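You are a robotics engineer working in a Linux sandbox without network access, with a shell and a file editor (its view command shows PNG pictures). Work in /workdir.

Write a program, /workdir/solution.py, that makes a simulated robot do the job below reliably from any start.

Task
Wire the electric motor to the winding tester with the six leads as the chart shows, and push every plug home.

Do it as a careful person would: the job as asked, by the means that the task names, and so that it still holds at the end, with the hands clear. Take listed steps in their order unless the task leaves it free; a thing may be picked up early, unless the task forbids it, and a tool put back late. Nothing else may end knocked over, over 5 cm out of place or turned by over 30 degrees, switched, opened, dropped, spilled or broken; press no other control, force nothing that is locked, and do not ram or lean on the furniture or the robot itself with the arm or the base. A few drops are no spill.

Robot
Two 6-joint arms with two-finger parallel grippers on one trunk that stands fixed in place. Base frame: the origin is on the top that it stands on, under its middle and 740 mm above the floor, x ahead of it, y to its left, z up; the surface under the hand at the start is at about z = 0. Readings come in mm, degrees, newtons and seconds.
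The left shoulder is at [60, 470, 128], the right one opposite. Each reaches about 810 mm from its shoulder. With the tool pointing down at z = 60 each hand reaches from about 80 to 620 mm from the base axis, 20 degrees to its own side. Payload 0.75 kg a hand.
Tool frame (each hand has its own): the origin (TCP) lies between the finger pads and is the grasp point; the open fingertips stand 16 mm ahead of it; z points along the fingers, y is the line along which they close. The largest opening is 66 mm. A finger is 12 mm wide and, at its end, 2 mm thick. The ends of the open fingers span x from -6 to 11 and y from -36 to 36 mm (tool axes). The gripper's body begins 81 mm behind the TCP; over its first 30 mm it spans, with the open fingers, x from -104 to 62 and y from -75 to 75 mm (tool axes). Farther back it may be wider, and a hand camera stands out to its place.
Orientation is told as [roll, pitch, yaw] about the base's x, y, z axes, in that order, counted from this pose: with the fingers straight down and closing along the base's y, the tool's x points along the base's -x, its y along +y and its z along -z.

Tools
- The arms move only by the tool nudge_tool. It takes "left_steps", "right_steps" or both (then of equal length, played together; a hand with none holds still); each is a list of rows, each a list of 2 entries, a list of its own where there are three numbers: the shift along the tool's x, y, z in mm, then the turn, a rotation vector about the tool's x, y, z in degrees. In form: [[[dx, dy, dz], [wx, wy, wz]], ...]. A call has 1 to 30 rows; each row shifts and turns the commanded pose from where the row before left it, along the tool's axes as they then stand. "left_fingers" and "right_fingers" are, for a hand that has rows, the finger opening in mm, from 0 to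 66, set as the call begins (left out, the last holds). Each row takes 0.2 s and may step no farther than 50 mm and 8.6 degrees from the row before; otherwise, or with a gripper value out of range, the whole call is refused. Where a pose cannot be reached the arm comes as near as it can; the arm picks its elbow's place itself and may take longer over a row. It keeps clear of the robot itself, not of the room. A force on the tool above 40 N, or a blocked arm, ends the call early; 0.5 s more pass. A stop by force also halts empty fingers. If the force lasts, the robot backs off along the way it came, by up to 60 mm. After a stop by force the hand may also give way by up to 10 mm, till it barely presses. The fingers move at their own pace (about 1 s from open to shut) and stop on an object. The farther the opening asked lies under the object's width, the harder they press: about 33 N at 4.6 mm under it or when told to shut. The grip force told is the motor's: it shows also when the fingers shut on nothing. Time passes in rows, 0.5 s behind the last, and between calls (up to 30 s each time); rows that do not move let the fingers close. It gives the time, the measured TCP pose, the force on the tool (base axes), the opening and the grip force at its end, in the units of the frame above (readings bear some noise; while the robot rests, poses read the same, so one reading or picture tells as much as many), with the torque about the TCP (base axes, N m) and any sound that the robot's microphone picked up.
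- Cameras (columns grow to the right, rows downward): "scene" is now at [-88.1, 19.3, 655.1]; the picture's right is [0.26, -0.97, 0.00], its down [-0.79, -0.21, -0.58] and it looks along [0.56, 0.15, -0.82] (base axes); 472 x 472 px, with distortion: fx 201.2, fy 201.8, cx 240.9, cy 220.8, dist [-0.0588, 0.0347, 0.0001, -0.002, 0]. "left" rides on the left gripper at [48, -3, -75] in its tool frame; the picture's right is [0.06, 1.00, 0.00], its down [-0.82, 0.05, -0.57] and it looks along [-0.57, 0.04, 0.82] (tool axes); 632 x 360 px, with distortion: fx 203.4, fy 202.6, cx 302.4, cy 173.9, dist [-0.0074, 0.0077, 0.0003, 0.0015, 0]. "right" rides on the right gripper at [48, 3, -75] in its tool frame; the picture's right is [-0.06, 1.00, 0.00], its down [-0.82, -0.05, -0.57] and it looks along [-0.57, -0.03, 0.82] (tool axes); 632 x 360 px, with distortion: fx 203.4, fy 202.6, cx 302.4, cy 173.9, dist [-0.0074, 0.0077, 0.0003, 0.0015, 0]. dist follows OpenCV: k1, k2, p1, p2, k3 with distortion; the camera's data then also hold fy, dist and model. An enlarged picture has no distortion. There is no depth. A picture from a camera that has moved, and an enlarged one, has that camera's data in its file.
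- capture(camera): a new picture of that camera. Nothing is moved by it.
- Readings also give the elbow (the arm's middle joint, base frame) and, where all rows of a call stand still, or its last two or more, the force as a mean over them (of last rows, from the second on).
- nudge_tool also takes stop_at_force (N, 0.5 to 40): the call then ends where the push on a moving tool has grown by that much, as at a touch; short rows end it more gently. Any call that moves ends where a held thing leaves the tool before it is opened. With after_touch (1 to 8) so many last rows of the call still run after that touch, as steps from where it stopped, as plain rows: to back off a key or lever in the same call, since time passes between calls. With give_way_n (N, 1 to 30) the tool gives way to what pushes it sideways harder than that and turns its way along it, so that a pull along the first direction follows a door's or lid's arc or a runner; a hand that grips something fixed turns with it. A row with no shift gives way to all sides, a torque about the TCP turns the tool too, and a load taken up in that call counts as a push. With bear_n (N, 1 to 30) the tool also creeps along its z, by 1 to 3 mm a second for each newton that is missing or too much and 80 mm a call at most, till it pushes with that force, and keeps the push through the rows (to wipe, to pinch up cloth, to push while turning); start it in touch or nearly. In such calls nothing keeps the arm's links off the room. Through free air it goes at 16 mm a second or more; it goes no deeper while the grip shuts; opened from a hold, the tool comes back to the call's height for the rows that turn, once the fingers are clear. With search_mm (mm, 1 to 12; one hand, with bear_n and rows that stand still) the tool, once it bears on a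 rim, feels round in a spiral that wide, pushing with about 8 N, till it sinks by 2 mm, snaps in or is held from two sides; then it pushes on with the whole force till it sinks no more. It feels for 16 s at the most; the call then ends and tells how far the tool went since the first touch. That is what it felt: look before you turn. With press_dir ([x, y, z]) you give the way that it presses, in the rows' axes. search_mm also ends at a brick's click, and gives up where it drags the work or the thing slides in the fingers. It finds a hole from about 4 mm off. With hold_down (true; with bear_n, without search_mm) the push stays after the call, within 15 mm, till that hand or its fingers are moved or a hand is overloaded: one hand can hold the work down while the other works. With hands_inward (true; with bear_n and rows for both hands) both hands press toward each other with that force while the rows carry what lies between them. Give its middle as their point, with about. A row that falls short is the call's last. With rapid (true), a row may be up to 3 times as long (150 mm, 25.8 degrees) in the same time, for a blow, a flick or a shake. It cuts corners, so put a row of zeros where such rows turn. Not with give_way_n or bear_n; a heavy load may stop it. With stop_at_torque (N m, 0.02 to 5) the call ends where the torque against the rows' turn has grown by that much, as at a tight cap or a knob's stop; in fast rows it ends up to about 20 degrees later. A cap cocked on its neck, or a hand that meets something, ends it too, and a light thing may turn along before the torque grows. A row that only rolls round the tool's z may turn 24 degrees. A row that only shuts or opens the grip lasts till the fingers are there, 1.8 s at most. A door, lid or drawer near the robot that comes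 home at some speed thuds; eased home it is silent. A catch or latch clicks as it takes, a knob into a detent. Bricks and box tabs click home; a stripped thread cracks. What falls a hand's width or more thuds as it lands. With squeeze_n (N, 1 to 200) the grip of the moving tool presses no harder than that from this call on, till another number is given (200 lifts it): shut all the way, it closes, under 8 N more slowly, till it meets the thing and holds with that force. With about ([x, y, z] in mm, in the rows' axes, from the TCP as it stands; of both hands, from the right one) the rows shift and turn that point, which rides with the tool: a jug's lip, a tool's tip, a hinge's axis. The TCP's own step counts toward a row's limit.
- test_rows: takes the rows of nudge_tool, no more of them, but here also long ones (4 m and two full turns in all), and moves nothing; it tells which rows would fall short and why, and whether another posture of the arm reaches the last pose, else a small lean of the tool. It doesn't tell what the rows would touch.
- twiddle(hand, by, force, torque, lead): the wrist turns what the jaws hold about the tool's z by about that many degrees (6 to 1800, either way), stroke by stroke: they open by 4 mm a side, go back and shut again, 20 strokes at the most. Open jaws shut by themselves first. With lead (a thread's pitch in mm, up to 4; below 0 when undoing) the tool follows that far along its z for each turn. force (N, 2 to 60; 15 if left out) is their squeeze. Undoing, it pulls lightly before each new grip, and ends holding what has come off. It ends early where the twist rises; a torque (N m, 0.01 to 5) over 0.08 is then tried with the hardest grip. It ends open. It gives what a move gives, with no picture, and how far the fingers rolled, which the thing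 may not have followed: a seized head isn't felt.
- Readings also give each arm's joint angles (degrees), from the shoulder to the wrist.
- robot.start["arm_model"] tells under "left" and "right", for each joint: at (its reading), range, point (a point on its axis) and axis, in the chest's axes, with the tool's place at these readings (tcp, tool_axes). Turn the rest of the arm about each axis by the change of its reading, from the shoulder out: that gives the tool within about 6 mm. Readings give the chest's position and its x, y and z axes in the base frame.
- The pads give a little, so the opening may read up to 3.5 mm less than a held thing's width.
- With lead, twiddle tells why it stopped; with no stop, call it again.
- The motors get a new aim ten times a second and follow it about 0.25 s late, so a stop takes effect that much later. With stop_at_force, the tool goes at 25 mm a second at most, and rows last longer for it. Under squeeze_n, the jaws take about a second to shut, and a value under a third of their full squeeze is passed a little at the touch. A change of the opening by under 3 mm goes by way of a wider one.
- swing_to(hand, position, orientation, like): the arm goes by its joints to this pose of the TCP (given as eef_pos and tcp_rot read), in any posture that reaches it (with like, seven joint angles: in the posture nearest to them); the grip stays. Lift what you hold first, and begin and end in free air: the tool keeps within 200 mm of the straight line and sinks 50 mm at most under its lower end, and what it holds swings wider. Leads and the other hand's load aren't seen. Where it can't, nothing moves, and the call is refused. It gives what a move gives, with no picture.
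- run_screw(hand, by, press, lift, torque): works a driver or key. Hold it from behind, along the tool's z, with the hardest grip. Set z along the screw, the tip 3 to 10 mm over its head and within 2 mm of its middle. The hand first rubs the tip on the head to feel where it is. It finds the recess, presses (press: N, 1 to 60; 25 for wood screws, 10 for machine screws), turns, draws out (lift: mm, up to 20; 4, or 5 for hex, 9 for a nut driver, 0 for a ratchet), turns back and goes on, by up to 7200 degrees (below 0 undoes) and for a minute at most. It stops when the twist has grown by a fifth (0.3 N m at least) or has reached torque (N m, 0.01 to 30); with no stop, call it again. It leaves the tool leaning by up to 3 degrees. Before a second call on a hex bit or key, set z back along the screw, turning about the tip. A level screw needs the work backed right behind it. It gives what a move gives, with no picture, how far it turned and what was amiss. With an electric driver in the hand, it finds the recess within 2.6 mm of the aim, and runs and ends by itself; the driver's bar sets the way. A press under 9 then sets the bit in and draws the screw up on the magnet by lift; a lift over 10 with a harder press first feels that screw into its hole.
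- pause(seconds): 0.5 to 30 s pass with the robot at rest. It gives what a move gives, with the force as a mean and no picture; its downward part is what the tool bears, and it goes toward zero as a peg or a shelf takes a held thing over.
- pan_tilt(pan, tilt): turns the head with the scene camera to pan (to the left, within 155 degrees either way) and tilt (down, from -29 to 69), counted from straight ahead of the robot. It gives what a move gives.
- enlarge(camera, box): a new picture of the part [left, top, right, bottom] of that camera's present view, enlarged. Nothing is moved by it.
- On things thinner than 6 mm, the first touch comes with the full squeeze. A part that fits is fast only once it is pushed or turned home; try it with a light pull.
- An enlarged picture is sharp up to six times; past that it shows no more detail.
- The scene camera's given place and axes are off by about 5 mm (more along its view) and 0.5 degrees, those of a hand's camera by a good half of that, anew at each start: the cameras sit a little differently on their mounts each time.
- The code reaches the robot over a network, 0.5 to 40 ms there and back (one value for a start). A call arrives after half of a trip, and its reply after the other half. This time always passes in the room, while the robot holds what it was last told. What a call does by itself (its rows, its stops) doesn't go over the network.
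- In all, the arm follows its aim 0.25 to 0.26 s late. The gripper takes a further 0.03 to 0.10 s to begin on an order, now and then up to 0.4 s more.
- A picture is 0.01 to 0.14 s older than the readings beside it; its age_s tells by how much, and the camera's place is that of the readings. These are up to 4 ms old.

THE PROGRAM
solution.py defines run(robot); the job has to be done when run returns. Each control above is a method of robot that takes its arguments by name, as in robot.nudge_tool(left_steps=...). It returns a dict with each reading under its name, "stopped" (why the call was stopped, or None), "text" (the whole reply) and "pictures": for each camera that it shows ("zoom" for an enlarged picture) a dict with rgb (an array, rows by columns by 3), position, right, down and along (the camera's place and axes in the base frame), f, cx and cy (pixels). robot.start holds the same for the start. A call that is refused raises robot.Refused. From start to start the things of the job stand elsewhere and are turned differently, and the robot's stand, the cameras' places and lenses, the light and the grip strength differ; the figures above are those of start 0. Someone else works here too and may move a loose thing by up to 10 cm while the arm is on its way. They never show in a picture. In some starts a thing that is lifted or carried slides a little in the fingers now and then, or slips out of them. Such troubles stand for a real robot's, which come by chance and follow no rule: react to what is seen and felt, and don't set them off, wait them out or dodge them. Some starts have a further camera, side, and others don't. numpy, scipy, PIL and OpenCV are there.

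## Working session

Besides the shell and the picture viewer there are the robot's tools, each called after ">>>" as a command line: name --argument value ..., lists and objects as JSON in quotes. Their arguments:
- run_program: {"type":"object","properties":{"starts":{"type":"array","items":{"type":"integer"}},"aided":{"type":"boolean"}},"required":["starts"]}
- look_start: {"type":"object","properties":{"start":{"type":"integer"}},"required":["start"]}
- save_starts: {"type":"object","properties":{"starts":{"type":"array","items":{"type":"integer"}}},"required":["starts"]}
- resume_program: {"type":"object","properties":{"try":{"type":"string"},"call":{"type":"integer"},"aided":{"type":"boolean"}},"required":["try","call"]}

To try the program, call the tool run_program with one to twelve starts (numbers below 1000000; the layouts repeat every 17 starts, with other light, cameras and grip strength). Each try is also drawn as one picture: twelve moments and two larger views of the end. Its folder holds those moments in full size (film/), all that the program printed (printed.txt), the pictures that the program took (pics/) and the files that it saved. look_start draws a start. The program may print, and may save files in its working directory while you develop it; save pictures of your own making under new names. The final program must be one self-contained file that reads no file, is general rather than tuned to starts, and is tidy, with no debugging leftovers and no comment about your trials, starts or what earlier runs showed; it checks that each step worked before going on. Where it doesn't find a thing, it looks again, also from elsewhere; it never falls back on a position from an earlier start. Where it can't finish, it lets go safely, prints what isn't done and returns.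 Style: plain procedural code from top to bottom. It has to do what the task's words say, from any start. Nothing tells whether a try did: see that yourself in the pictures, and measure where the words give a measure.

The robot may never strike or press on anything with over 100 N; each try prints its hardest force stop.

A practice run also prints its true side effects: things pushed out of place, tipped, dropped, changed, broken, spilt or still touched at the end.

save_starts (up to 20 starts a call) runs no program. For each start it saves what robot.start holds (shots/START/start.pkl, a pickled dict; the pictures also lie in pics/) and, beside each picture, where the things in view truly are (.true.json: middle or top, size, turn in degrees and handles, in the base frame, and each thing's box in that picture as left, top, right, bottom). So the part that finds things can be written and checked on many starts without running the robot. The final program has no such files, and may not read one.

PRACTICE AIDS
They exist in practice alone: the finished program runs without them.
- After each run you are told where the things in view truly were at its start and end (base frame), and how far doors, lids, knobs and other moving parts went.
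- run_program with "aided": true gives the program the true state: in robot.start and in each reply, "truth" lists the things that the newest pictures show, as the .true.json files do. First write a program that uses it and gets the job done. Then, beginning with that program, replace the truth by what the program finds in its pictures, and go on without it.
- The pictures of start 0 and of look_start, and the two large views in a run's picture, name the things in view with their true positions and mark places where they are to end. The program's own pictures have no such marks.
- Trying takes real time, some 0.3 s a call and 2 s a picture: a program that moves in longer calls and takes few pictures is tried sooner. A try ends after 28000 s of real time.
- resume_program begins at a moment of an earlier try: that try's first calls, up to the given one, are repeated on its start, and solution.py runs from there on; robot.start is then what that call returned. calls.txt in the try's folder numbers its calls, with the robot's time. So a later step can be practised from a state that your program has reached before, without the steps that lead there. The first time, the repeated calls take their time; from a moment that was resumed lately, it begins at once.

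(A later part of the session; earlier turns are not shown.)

View /workdir/v/a.png

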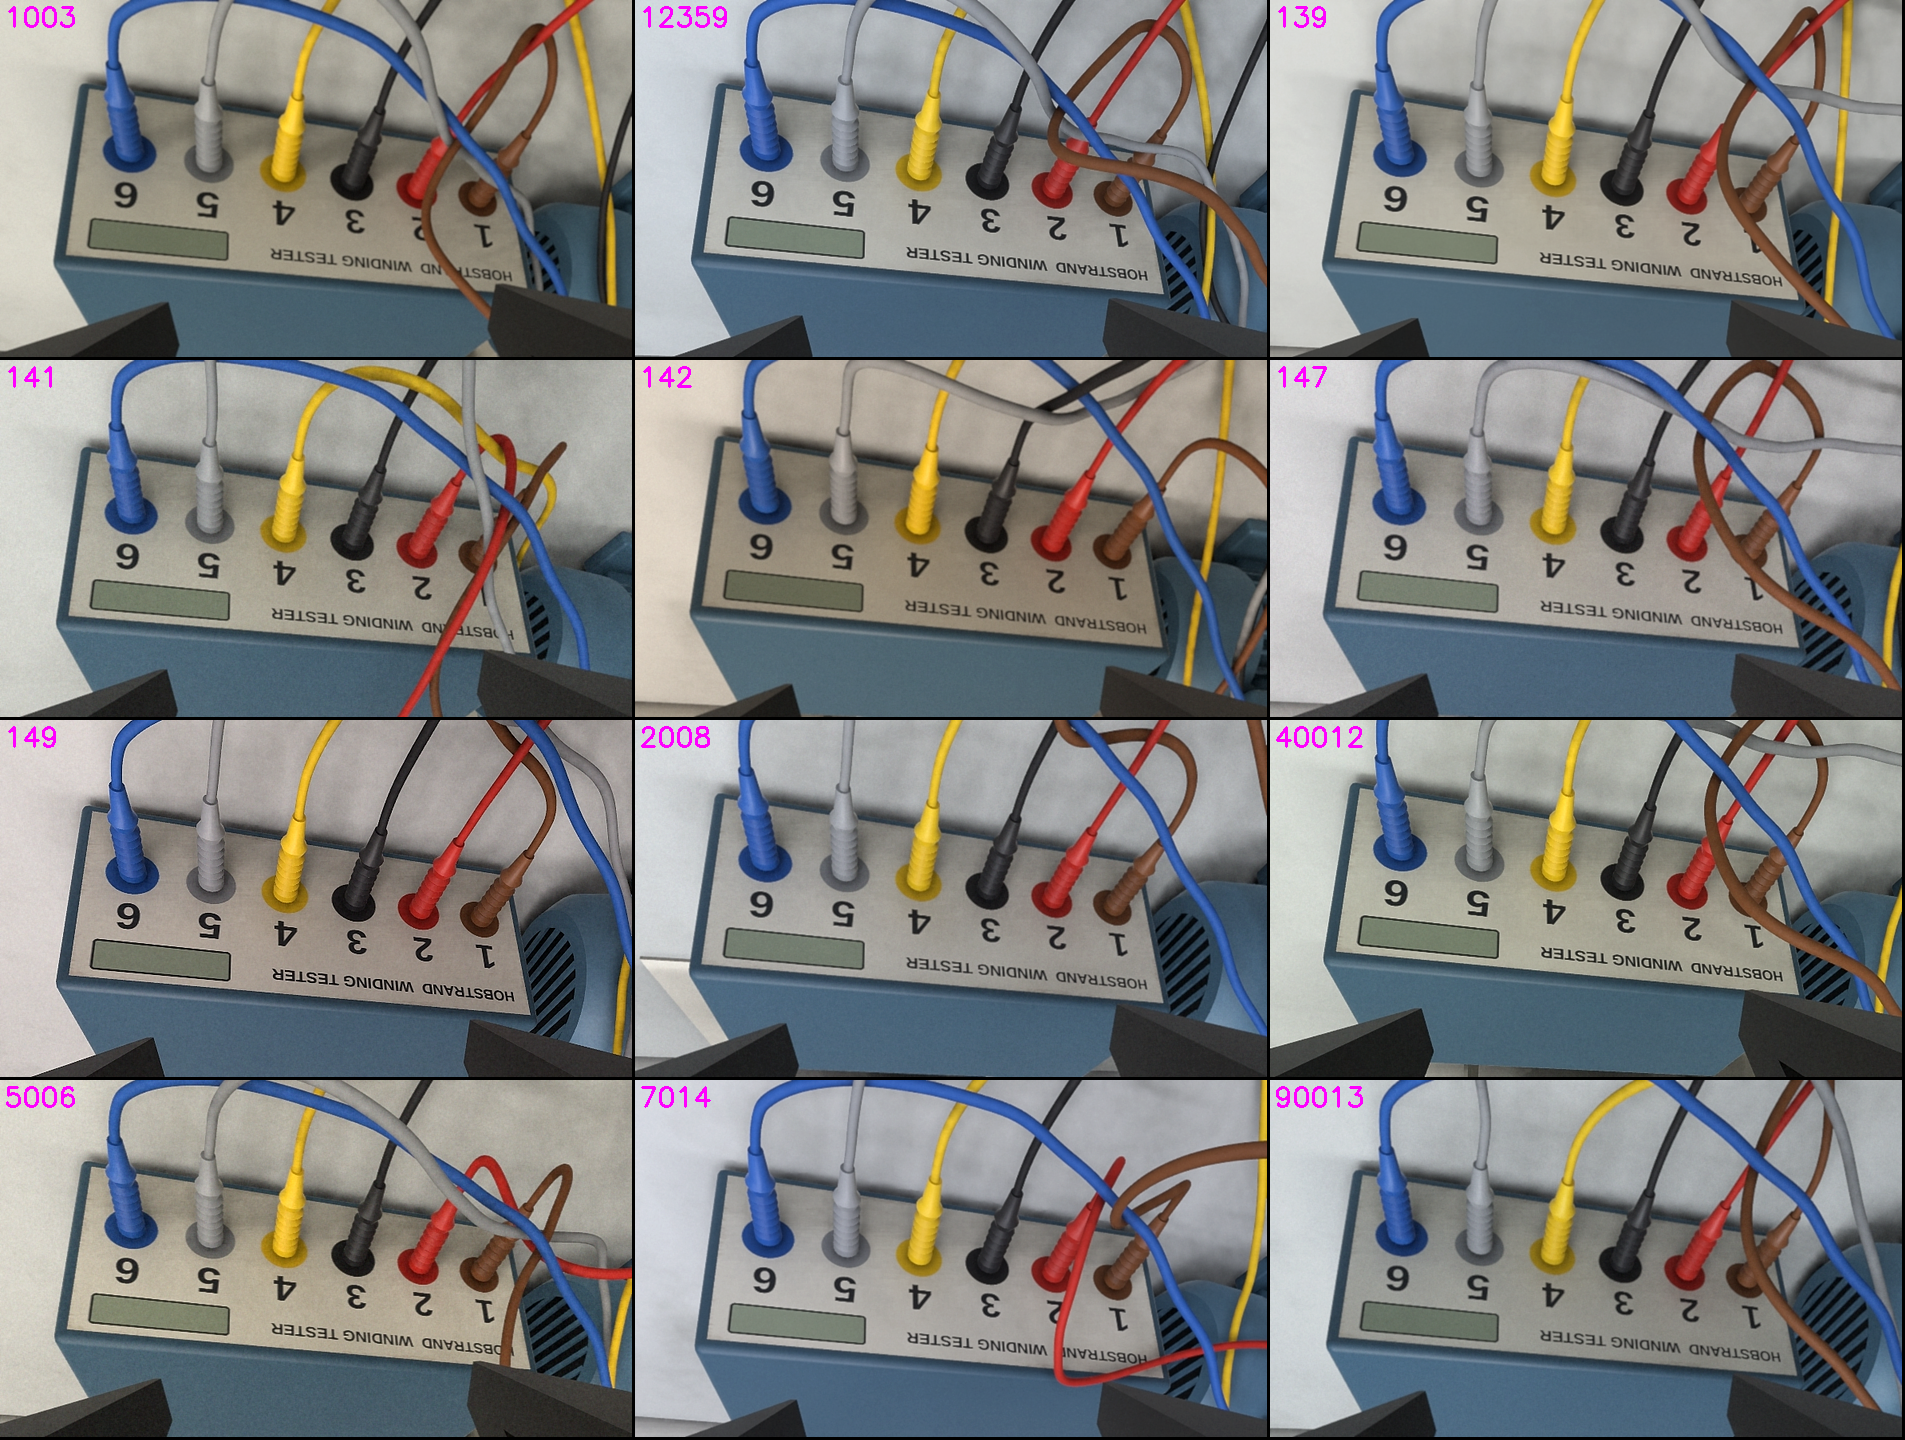

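View /workdir/v/b.png

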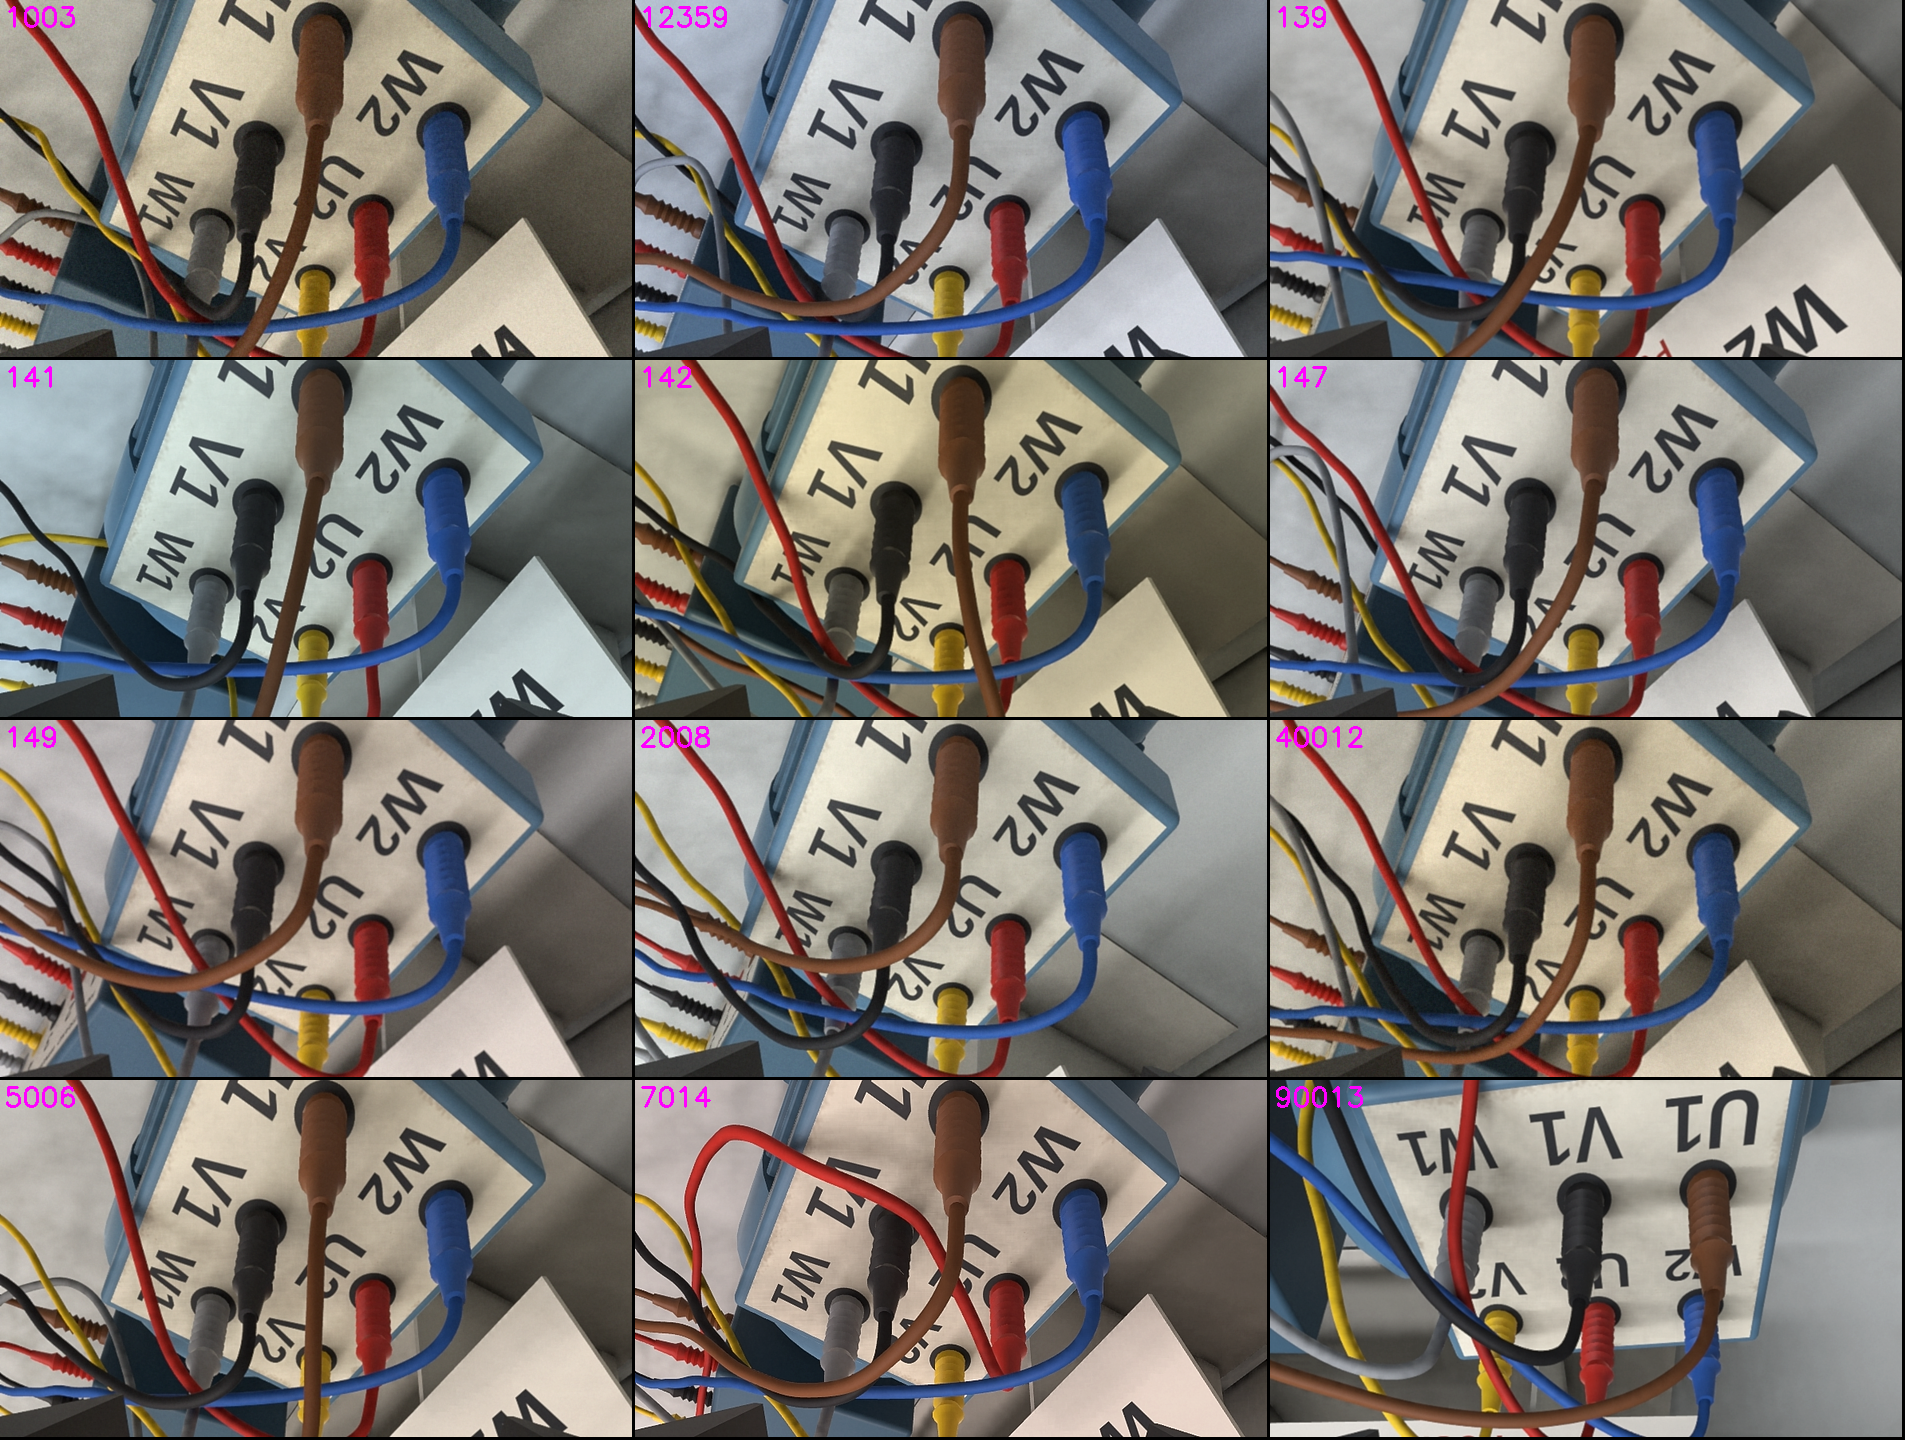

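```bash
cd /workdir && sed -n 420,900p solution.py
```

```text
        slopes = np.array([sighting_miss(seen, w) - sighting_miss(seen)
                           for w in np.diag([0.05, 0.07, 0.07, 0.15, 0.15, 0.15])])
        weights.append(np.linalg.inv(np.linalg.cholesky(slopes.T @ slopes + 0.2**2 * np.eye(slopes.shape[1]))))

    def misses(x):
        found = []
        for arm, part in zip(arms, x[:24].reshape(2, 12)):
            arm["offset"], arm["mount"] = part[:6].copy(), part[6:].copy()
            found.append(part / [2, 0.7, 0.7, 4, 3, 3, 3.5, 3.5, 3.5, 0.3, 0.3, 0.3])
        for face, part in zip((MOTOR, TESTER), x[24:].reshape(2, 6)):
            face["place"], face["turned"] = part[:3].copy(), about_z(part[5]) @ turn([*part[3:5], 0]) @ face["axes"]
            found.append(np.r_[part[2] - face["height"] - 0.8 * np.hypot(*part[3:5]), part[3:5]] / face["unrest"])
        return np.concatenate(found + [w @ sighting_miss(seen) for w, seen in zip(weights, sightings)])

    start = np.concatenate([np.r_[arm["offset"], arm["mount"]] for arm in arms]
                           + [np.r_[face["place"], 0.1, 0.1, face_yaw(face)] for face in (MOTOR, TESTER)])
    left_over = misses(least_squares(misses, start, max_nfev=20).x)
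    return left_over.std()


def face_yaw(face):
    return heading(face["turned"][:, 0]) + 90


def view_posture(arm, target, distance, tilt, yaw):
    """A posture that shows the target in the part of the picture that the fingers leave free."""
    axes = tool_axes(yaw, tilt)
    return inverse(arm, target - distance * axes @ about_y(-9)[:, 2] - axes @ CAMERA, axes)


def sight_face(arm, face, target, distance, tilt, yaw, half_width, spread=30):
    if not travel(arm, view_posture(arm, target, distance, tilt, yaw)):
        return []
    pic = picture(arm, target, half_width)
    found = find_face(pic, face, target, 0.6 if face["plugged"] else 0.7, spread)
    if found is None:
        return []
    face["place"], face["turned"] = found
    return [sighting(arm, pic, face, *found)]


def seek_face(arm, face, middle):
    """Look for a face from afar, round a place on the table."""
    for shift in ((0, 0), (-90, 0), (0, 110), (0, -110), (70, 0), (-90, 110), (-90, -110)):
        found = sight_face(arm, face, np.r_[np.add(middle, shift), face["height"]], *face["far"], 300, 72)
        if found:
            return found
    return []


def park(arm):
    return travel(arm, inverse(arm, np.array([270., 420 * arm["side"], 320]), tool_axes(-20 * arm["side"], 0)))


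# For each arm: where its face is first sought, then views of that face and of the other one.
SURVEY = dict(left=((470, 180), [(230, 45, 5), (240, 25, -85), (240, 20, -25), (220, 30, 30), (220, 10, -60)],
                    [(380, 35, -35), (330, 40, -25), (400, 30, -15)]),
              right=((410, -50), [(280, 50, 35), (300, 45, -10), (330, 30, 15), (300, 40, 55)],
                     [(330, 45, 55), (380, 50, 60), (420, 45, 50)]))


def sight_devices(arm, own, other):
    """Sightings of the face that an arm will work on, and one of the other face."""
    middle, own_views, other_views = SURVEY[arm["name"]]
    found = seek_face(arm, own, middle)
    for face, views, wanted in ((own, own_views, 4), (other, other_views, 5)):
        for view in views:
            if 0 < len(found) < wanted:
                target = np.r_[face.get("place", own["place"] + [-65, -245, 0])[:2], face["height"]]
                found += sight_face(arm, face, target, *view, 150 if face is MOTOR else 200)
    park(arm)
    return found


def survey(left, right):
    """Find the motor and the tester, and calibrate both arms on them. Sightings that disagree are taken anew."""
    park(right)
    for fewest, tolerance in ((4, 1.), (3, 1.5), (2, 3.)):
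        for arm in (left, right):
            arm["offset"], arm["mount"] = np.zeros(6), np.zeros(6)
        sightings = sight_devices(left, MOTOR, TESTER), sight_devices(right, TESTER, MOTOR)
        if min(map(len, sightings)) >= fewest and calibrate([left, right], sum(sightings, [])) < tolerance:
            note_surroundings()
            return True
    return False


def make_arms(robot):
    arms = make_arm(robot, "left"), make_arm(robot, "right")
    for arm in arms:
        shot = robot.start["pictures"][arm["name"]]
        arm["lens"], arm["frame"] = camera_on_tool(arm, shot), np.array(shot["rgb"].shape[1::-1], float)
    return arms


# ---------------------------------------------------------------- keeping clear

def box_points(xs, ys, zs, step=16):
    grids = [np.linspace(a, b, int(np.ceil(abs(b - a) / step)) + 1) for a, b in (xs, ys, zs)]
    return np.array(np.meshgrid(*grids)).reshape(3, -1).T


HAND = np.vstack([box_points((-25, 18), (-75, 75), (-98, -72)), box_points((-65, 12), (-28, 28), (-140, -108)),
                  box_points((-112, -65), (-21, 21), (-138, -97)), box_points((38, 62), (-8, 8), (-90, -70)),
                  box_points((-30, 30), (-35, 35), (-220, -140), 30)])
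FINGER = np.array([(x, y, z) for z, xs, thick in ((16, (0, 9.6), 2), (2, (-6, 14), 7), (-18, (-14, 20), 13),
                                                  (-40, (-24, 27), 20), (-60, (-22, 22), 20))
                   for x in xs for y in (0, thick)])
# Boxes round the devices, in their faces' axes: left, right, bottom, top, back, front.
BULK = [(TESTER, (-120, 120, -43, 67, -110, 0)),
        (MOTOR, (-62, 62, -60, 44, -40, 0)),                                                    # terminal box
        (MOTOR, (-52, 47, -72, 52, -146, -134)),                                                # feet
        (MOTOR, (-66, 105, -70, 50, -107, -59)), (MOTOR, (-66, 105, -65, 45, -126, -40)),       # barrel
        (MOTOR, (-76, 105, -52, 32, -140, -26)),
        (MOTOR, (-86, -76, -32, 12, -105, -61)), (MOTOR, (-112, -86, -17, -3, -90, -76))]       # hub and shaft
ROOM = dict(place=np.zeros(3), turned=np.eye(3))
POLE = (ROOM, (-110, 12, -32, 32, 0, 700))
SURROUNDINGS = [POLE, (ROOM, (-500, 1000, 578, 1000, 0, 1000))]      # with the side wall as near as it can be
LEAD = 470.                            # how far apart a lead's plugs may be taken
AMPLE = np.array([25., 80, 0, 0])      # the room that a hand should have on its way


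def note_surroundings():
    """Put boxes round the side wall, the chart and the poster, which belong to the motor's workplace."""
    x, y, _ = MOTOR["place"]
    SURROUNDINGS[1:] = [(ROOM, box) for box in ((-500, 1000, max(578, y + 390), 1000, 0, 1000),
                                                (x + 80, 1000, y - 500, y + 70, 0, 450),
                                                (x - 40, 1000, -1000, y - 660, 0, 450))]


def hand_points(opening):
    finger = FINGER + [0, opening / 2, 0]
    return np.vstack([HAND, finger, finger * [1, -1, 1]])


def plugged_bulk(length):
    return [(face, (u - 7, u + 7, v - 7, v + 7, 0, length))
            for face in (TESTER, MOTOR) for u, v, _ in face["sockets"][list(face["plugged"])]]


def room_at(points, bulk):
    """The least distance from these points to the boxes."""
    least = np.inf
    for face, box in bulk:
        if "place" not in face:
            continue
        local = (points - face["place"]) @ face["turned"]
        beyond = np.maximum(np.array(box[::2]) - local, local - box[1::2])
        least = min(least, (np.linalg.norm(np.maximum(beyond, 0), axis=1) + np.minimum(beyond.max(1), 0)).min())
    return least


def base_room(points):
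    """The least distance from these points to the drums that the arms stand on."""
    return np.maximum(np.hypot(points[:, 0] - 60, np.abs(points[:, 1]) - 470) - 112, points[:, 2] - 82).min()


def free_room(points):
    """How far these points stay from the devices, the plugs in them, the robot and the surroundings."""
    return min(room_at(points, BULK + SURROUNDINGS + plugged_bulk(50)), base_room(points))


def arm_room(arm, q):
    """How far the arm's links stay from the devices and the surroundings."""
    elbow, wrist = links(arm, q)[2][2:4]
    bend = arm["shoulder"] + 300 * (about_z(q[0]) @ about_y(q[1]))[:, 2]
    return min(room_at(bend[None], SURROUNDINGS) - 58, room_at(np.linspace(elbow, wrist, 6), BULK + SURROUNDINGS) - 42)


def reachable(arm, place, axes, opening, margin):
    """Whether the arm can take a pose and leave a margin round the hand, also by the robot's own reckoning."""
    q, points = inverse(arm, place, axes, 4), hand_points(opening)
    if q is None or arm_room(arm, q) < 0 or free_room(place + points @ axes.T) < margin:
        return False
    place, axes = forward(arm, q - arm["offset"])
    return base_room(place + points @ axes.T) > 3


def room(arm, q, opening):
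    """The room round the hand and a plug in it, their height, the room round the arm and the slack of a fixed lead."""
    place, axes = forward(arm, q)
    points, slack = hand_points(opening), LEAD
    if "plug" in arm:
        tip, way = arm["plug"]
        points = np.vstack([points, tip, tip - 62 * way])
        if arm["anchor"] is not None:
            slack = LEAD - np.linalg.norm(place + axes @ points[-1] - arm["anchor"])
    points = place + points @ axes.T
    return np.array([free_room(points), points[:, 2].min(), arm_room(arm, q), slack])


def straight(arm, start, goal, step=25):
    """Postures along the straight line between two postures."""
    (a, a_axes), (b, b_axes) = forward(arm, start), forward(arm, goal)
    whole = turn_of(b_axes @ a_axes.T)
    count, path = int(max(np.linalg.norm(b - a) / step, np.linalg.norm(whole) / 8)) + 1, [start]
    for part in np.arange(1, count + 1) / count:
        path.append(nearest_posture(arm, a + part * (b - a), turn(part * whole) @ a_axes, path[-1]))
    return path[1:]


def narrowness(arm, path, opening, wanted, least):
    """What it costs that a path has less room than wanted. Less than the least isn't allowed."""
    rooms = np.min([room(arm, q, opening) for q in path], 0)
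    return np.maximum(wanted - rooms, 0) @ [30, 8, 30, 30] if (rooms >= least).all() else np.inf


def ways_out(arm, q, opening, least):
    """Straight paths up and away from a posture, each with its cost."""
    place, axes = forward(arm, q)
    wanted, asides = np.minimum(AMPLE, room(arm, q, opening) - 2), [(0, 0, 0), (-70, 0, 0)]
    if "plug" in arm and arm["anchor"] is not None:
        asides += [(0, far * np.sign(arm["anchor"][1] - place[1]), 0) for far in (60, 130)]
    found = [(0, [q])]
    for up, aside in product((25, 50, 90, 150, 230), asides):
        end = nearest_posture(arm, place + up * UP + aside, axes, q)
        if end is not None and joint_room(arm, end) >= min(0, joint_room(arm, q)):
            path = straight(arm, q, end, 35)
            found.append((up + np.linalg.norm(aside) + narrowness(arm, path, opening, wanted, least), [q] + path))
    return found


def route(arm, goal, opening):
    """The way up, across and down that best keeps clear of things, passes over the leads and stretches none."""
    ends = [room(arm, q, opening) for q in (posture(arm), goal)]
    if (ends[1] < (0, 0, 0, -25)).any():
        return None
    least, best = np.minimum((4, 5, 0, -10), np.min(ends, 0) - 2), (np.inf, None)
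    pairs = product(*(ways_out(arm, q, opening, least) for q in (posture(arm), goal)))
    for cost, up, down in sorted(((a + b, up, down) for (a, up), (b, down) in pairs), key=score_of)[:150]:
        if cost >= best[0]:
            break
        across = np.linspace(up[-1], down[-1], int(np.abs(up[-1] - down[-1]).max() / 3.5) + 2)
        best = min(best, (cost + narrowness(arm, across, opening, AMPLE, least), up[1:] + down[::-1]), key=score_of)
    return best[1]


def travel(arm, goal, fingers=None):
    path = None if goal is None else route(arm, goal, fingers or arm["width"])
    return path is not None and follow(arm, path, fingers, rest=1)


def slide(arm, place, axes, step=20, **options):
    """Move the tool along a straight line."""
    goal = nearest_posture(arm, place, axes, posture(arm))
    return goal is not None and follow(arm, straight(arm, posture(arm), goal, step), **options)


def settle(arm, place, axes, point, way, tolerance):
    """Slide to a pose until a point of the tool is on its line along way, correcting what friction leaves."""
    for _ in range(4):
        if not slide(arm, place, axes):
            return False
        now, now_axes = pose(arm)
        if np.linalg.norm(np.cross(now + now_axes @ point - place - axes @ point, way)) < tolerance:
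            break
    return True


# ---------------------------------------------------------------- seeing plugs

# The logarithm of each lead's colour over the table's.
COLOURS = dict(brown=(-0.72, -1.15, -1.5), red=(-0.24, -1.5, -1.6), black=(-1.65, -1.65, -1.6),
               yellow=(0., -0.2, -1.68), grey=(-0.55, -0.55, -0.52), blue=(-1.5, -0.96, -0.38))
# A plug's radius by the distance from the tip of its pin. A plug is given as its tip and the way it points.
PROFILE = np.array([(0, 1.1), (3, 2), (17.99, 2), (18, 4.9), (19, 6),
                    *[(22 + 2 * i, 4 if i % 2 else 6) for i in range(12)], (48, 6), (51, 4), (62, 3)])
PIN = 18.


def hull_mask(pic, bodies):
    """The pixels covered by convex bodies, each given by points."""
    mask = np.zeros(pic["image"].shape[:2], np.uint8)
    for points in bodies:
        hull = cv2.convexHull(np.clip(project(pic, points) * 8, -1e6, 1e6).astype(np.int32))
        cv2.fillConvexPoly(mask, hull, 255, cv2.LINE_8, 3)
    return mask


def hidden_by(arm, pic, bulk):
    """The pixels that the fingers, what they hold and these boxes cover."""
    place, axes = pose(arm)
    finger = (FINGER[:-4] + [0, arm["width"] / 2, 0]) * [1.1, 1, 1] + [0, 0, 2]
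    bodies = [finger, finger * [1, -1, 1]]
    if "plug" in arm:
        tip, way = arm["plug"]
        bodies.append(np.vstack([tip - length * way + [0, y, 0] for length in (0, 80) for y in (-7, 7)]))
    boxes = [face["place"] + box_points(box[:2], box[2:4], box[4:], 500) @ face["turned"].T for face, box in bulk]
    return hull_mask(pic, [place + body @ axes.T for body in bodies] + boxes)


def table_map(arm, pic, middle, size, scale):
    """The table from above in colours relative to its own, the part of it in sight, and the first pixel's place."""
    frame = (np.r_[middle[:2], 6], np.array([1., 0, 0]), np.array([0., 1, 0]), size, scale)
    free = plane_view(pic, *frame, 255 - hidden_by(arm, pic, BULK + plugged_bulk(44)))[0] == 255
    view, corner = plane_view(pic, *frame, cv2.GaussianBlur(pic["image"], (0, 0), 0.35 * scale_at(pic, middle) / scale))
    small, seen = (cv2.resize(image, None, fx=0.4 / scale, fy=0.4 / scale, interpolation=cv2.INTER_AREA)
                   for image in (view * free[..., None], np.dstack([free] * 3).astype(np.float32)))
    small = cv2.morphologyEx(cv2.medianBlur(small, 5), cv2.MORPH_CLOSE, np.ones((15, 15), np.uint8))
    seen = (seen > 0.99).astype(np.float32)
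    ground = cv2.resize(cv2.blur(small * seen, (5, 5)) / (cv2.blur(seen, (5, 5)) + 1e-6), view.shape[1::-1])
    return np.log((view + 4) / (ground + 4)), free, corner


def likeness(shades, colour):
    wanted = np.array(COLOURS[colour], np.float32)
    hue, light = wanted - wanted.mean(), shades.mean(2)
    off_hue = np.linalg.norm(shades - light[..., None] - hue, axis=2) / (0.09 + 0.27 * np.linalg.norm(hue))
    off_light = (light - wanted.mean()) / (0.22 if colour == "grey" else 0.45)
    return np.exp(-0.5 * (off_hue**2 + off_light**2))


def plugs_on_table(plan, colour, scale):
    """Likely plugs of a colour in a table map, best first: score, middle and heading."""
    shades, free, corner = plan
    alike = cv2.GaussianBlur(likeness(shades, colour), (0, 0), 0.8 * scale) * free
    margin, step = int(50 * scale), round(1.4 * scale)
    filled, blocked = np.pad(alike, margin), np.pad(alike + 0.6 * ~free, margin, constant_values=0.6)
    rows, columns = np.array(np.nonzero(cv2.GaussianBlur(filled, (0, 0), 3.5 * scale)[::step, ::step] > 0.42)) * step
    if not len(rows):
        return []

    def mean(image, yaw, along, across):
        patch = box_points(np.subtract(31, along), across, (0, 0), 3.5) * scale
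        x, y, _ = np.rint(about_z(yaw) @ patch.T).astype(int)
        return image[rows[:, None] + y, columns[:, None] + x].mean(1)

    yaws, scores = np.arange(0, 360, 6), []
    for yaw in yaws:
        body = [mean(filled, yaw, along, across) for along in ((19, 29), (33, 47)) for across in ((-4, -1), (1, 4))]
        front = 0.7 * mean(blocked, yaw, (3, 12), (-5, 5)) + 0.5 * mean(blocked, yaw, (-13, -3), (-3, 3))
        flanks = sum(mean(blocked, yaw, (18, 68), (9 * side, 12 * side)) for side in (-1, 1)) / 2
        scores.append((np.min(body, 0) + np.mean(body, 0)) / 2 * np.sqrt(mean(blocked, yaw, (50, 67), (-1, 1)))
                      * np.maximum(1 - front, 0) * (1 - 0.8 * flanks))
    best, found = np.max(scores, 0), []
    while best.max() > 0.2 and len(found) < 4:
        i = best.argmax()
        middle = corner + np.array([columns[i] - margin, rows[i] - margin, 0]) / scale
        if base_room(middle[None]) > -12 and room_at(middle[None], [POLE]) > 30:
            found.append((best[i], middle, float(yaws[np.argmax(scores, 0)[i]])))
        best[np.hypot(rows - rows[i], columns - columns[i]) < 28 * scale] = 0
    return found


def plug_outline(pic, tip, way, count=160):
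    """Points on the outline of a plug, their distances from its tip and their normals in the picture."""
    side, a = unit(np.cross(way, pic["at"] - tip)), np.radians(np.arange(0, 360, 15))[:, None]
    ring = np.cos(a) * side + np.sin(a) * np.cross(way, side)
    lengths = np.union1d(PROFILE[:, 0], [7, 10, 13, 54, 58])
    rings = tip - lengths[:, None, None] * way + np.interp(lengths, *PROFILE.T)[:, None, None] * ring
    pixels, zoom = project(pic, rings), 10 / scale_at(pic, tip)
    first = pixels.min((0, 1)) - 2 / zoom
    drawn = (pixels - first) * zoom
    mask = np.zeros(np.minimum(drawn.max((0, 1))[::-1] + 3, 2000).astype(int), np.uint8)
    for pair in zip(drawn, drawn[1:]):
        cv2.fillConvexPoly(mask, cv2.convexHull(np.rint(np.vstack(pair) * 8).astype(np.int32)), 1, cv2.LINE_8, 3)
    border = max(cv2.findContours(mask, cv2.RETR_EXTERNAL, cv2.CHAIN_APPROX_NONE)[0], key=len)[:, 0].astype(float)
    picks = np.linspace(0, len(border), count, endpoint=False).astype(int)
    along = (np.roll(border, -4, 0) - np.roll(border, 4, 0))[picks]
    border = sum(np.roll(border, i, 0) for i in range(-2, 3))[picks] / 5
    nearest = np.linalg.norm(drawn.reshape(-1, 1, 2) - border, axis=2).argmin(0)
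    depths = (rings.reshape(-1, 3)[nearest] - pic["at"]) @ pic["axes"][:, 2:]
    rays = np.c_[(border / zoom + first - pic["middle"]) / pic["f"], np.ones(count)]
    return pic["at"] + depths * rays @ pic["axes"].T, lengths[nearest // len(ring)], normals_to(along)


def edge_field(pic, blur):
    """The edges of a picture, light or dark, as their strength along twice their direction."""
    image = cv2.GaussianBlur(np.log(pic["image"] + 12), (0, 0), blur)
    x, y = (cv2.Sobel(image, -1, *order) * blur / 8 for order in ((1, 0), (0, 1)))
    field = np.dstack([(x * x - y * y).mean(2), (2 * x * y).mean(2)])
    return field / (np.linalg.norm(field, axis=2, keepdims=True) + 0.012**2)**0.85


def edge_strength(field, pixels, normals):
    x, y = normals.T
    return (sample(field, pixels, 0) * np.c_[x * x - y * y, 2 * x * y]).sum(2)


def search_plug(pic, guesses, shifts, hidden):
    """Shift each guessed plug to where its outline lies best along the picture's edges, leaving out the hidden
    stretch of its length. Gives scores and plugs, best first."""
    field, found = edge_field(pic, max(1, 0.4 * scale_at(pic, guesses[0][0]))), []
    for tip, way in guesses:
        points, lengths, normals = plug_outline(pic, tip, way, 100)
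        shown = (lengths < 62) & ((lengths <= hidden[0]) | (lengths > hidden[1]))
        scores = edge_strength(field, project(pic, points[shown] + shifts[:, None]), normals[shown]).mean(1)
        found.append((scores.max(), (tip + shifts[scores.argmax()], way)))
    return sorted(found, key=score_of, reverse=True)


def sharp_edges(pic, pixels, normals, reach):
    """Offsets along the normals of an outline to the sharpest edges near it, and where there is one.
    A change of hue counts for more than one of brightness, which may be mere shading."""
    t = np.arange(-round(2 * reach) - 5, round(2 * reach) + 6) / 2
    lines = sample(pic["image"], pixels[:, None] + normals[:, None] * t[:, None], 0)
    lines = cv2.GaussianBlur(lines, (9, 5), 1.6, sigmaY=1.2)
    change = (lines[:, 6:-4] - lines[:, 4:-6]) / (lines.mean(1, keepdims=True) + 12)
    slope = np.linalg.norm(change + 2.5 * (change - change.mean(2, keepdims=True)), axis=2)
    best = (slope * np.exp(-0.6 * (t[5:-5] / reach)**2)).argmax(1).clip(1, slope.shape[1] - 2)
    a, b, c = (slope[np.arange(len(best)), best + i] for i in (-1, 0, 1))
    return (t[5 + best] + 0.25 * np.clip((a - c) / np.minimum(a - 2 * b + c, -1e-6), -2, 2),
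            (b > 0.03) & (b > 0.95 * np.maximum(a, c)))


def in_picture(pic, pixels, margin):
    return ((pixels > margin) & (pixels < np.subtract(pic["image"].shape[1::-1], margin + 1))).all(1)


def fit_plug(pic, tip, way, stiffness, hidden):
    """Fit a plug's outline to a picture. Gives the share of its outline that agrees, and the plug."""
    pull = np.zeros(6)
    for reach in np.maximum(np.array([1.6, 1.2, 0.9, 0.6, 0.6]) * scale_at(pic, tip), 2):
        points, lengths, normals = plug_outline(pic, tip, way, 320)
        pixels = project(pic, points)
        shown = (lengths < 3) | (lengths >= PIN) & (lengths < 62) & ((lengths <= hidden[0]) | (lengths > hidden[1]))
        shown &= in_picture(pic, pixels, reach + 3)
        offsets, found = sharp_edges(pic, pixels, normals, reach)
        middle, tolerance = tip - 31 * way, max(0.7, reach / 3)
        step, agree = pose_step(pic, points, normals, offsets, found & shown, middle, tolerance, stiffness, pull)
        way = turn(step[3:]) @ way
        tip, pull = middle + step[:3] + 31 * way, pull - step
    return agree.sum() / max(shown.sum(), 60), (tip, way)


# ---------------------------------------------------------------- finding and picking up plugs

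SEARCH = dict(left=[(310, 270), (350, 420), (290, 110), (200, 300), (410, 270), (250, -30)],
              right=[(320, -150), (300, -300), (260, -50), (200, -240), (350, -390), (230, 70)])
ON_TABLE = np.diag([0.01, 0.01, 1, 0.1, 0.1, 0.01])
# To be plugged in, a plug is gripped at its body with the fingers tilted toward the pin.
# To be pulled or laid elsewhere, it is gripped at its neck, cord or point with the fingers turned toward the lead.
BODY, NECK, CORD, POINT = 33., 57., (80., 100.), 7.
TILT = 28
SURE = 0.6              # the share of a plug's outline that must agree for the search to end
GRIPPED = (19, 44)      # the stretch of a held plug that the fingers hide


def plug_colour(arm, pic, plug):
    shades, _, corner = table_map(arm, pic, plug[0] - 31 * plug[1], (160, 160), 2.)
    points = plug[0] - corner - box_points((20, 48), (-3, 3), (0, 0), 1.5) @ about_z(heading(plug[1])).T
    body = np.median(sample(shades, points[None, :, :2] * 2, 0), axis=1, keepdims=True)
    return max(COLOURS, key=lambda colour: likeness(body, colour)[0, 0])


def plug_on_table(pic, middle, yaws, pitches, along, across):
    """Search round a place on the table for a plug and fit it. Gives how well it fits, and the plug."""
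    ways = [about_z(yaw) @ about_y(pitch)[:, 0] for yaw in yaws for pitch in pitches]
    shifts = box_points((-along, along), (-across, across), (0, 0), 1) @ about_z(yaws[0]).T
    sight = (pic["at"] - middle) / (pic["at"] - middle)[2]
    trials = search_plug(pic, [(middle + 31 * way + sight * 20 * abs(way[2]), way) for way in ways], shifts, (0, 0))
    share, plug = max((fit_plug(pic, *plug, ON_TABLE, (0, 0)) for _, plug in trials[:4]), key=score_of)
    return share, plug


def overlook(arm, x, y):
    """Go to where the hand's camera has a good view of a part of the table, and map it."""
    target = np.array([x, y, 6.])
    for distance, yaw in product((440, 380, 320), arm["side"] * np.array([80, 50, 0, -80])):
        if travel(arm, view_posture(arm, target, distance, -8, yaw), 66):
            arm["plan"] = table_map(arm, picture(arm, target, 290), target, (640, 480), 1.)
            return True
    return False


def confirm_plug(arm, colour, middle, yaw):
    """Take a closer picture of what may be a plug of a colour. Gives how well it fits one, and the plug."""
    pic = picture(arm, middle, 90)
    share, plug = max((plug_on_table(pic, middle, yaw + flip + np.array([0, -8, -4, 4, 8]), (0, 12, -12), 24, 5)
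                       for flip in (0, 180)), key=score_of)
    return share * (plug_colour(arm, pic, plug) == colour), plug


def plug_in_view(arm, colour):
    """The likeliest plug of a colour in the part of the table that the arm overlooks, and how well it fits."""
    best = (0.5, None)
    for _, middle, yaw in plugs_on_table(arm["plan"], colour, 1.)[:3]:
        best = max(best, confirm_plug(arm, colour, middle, yaw), key=score_of)
        if best[0] > SURE:
            break
    return best
```

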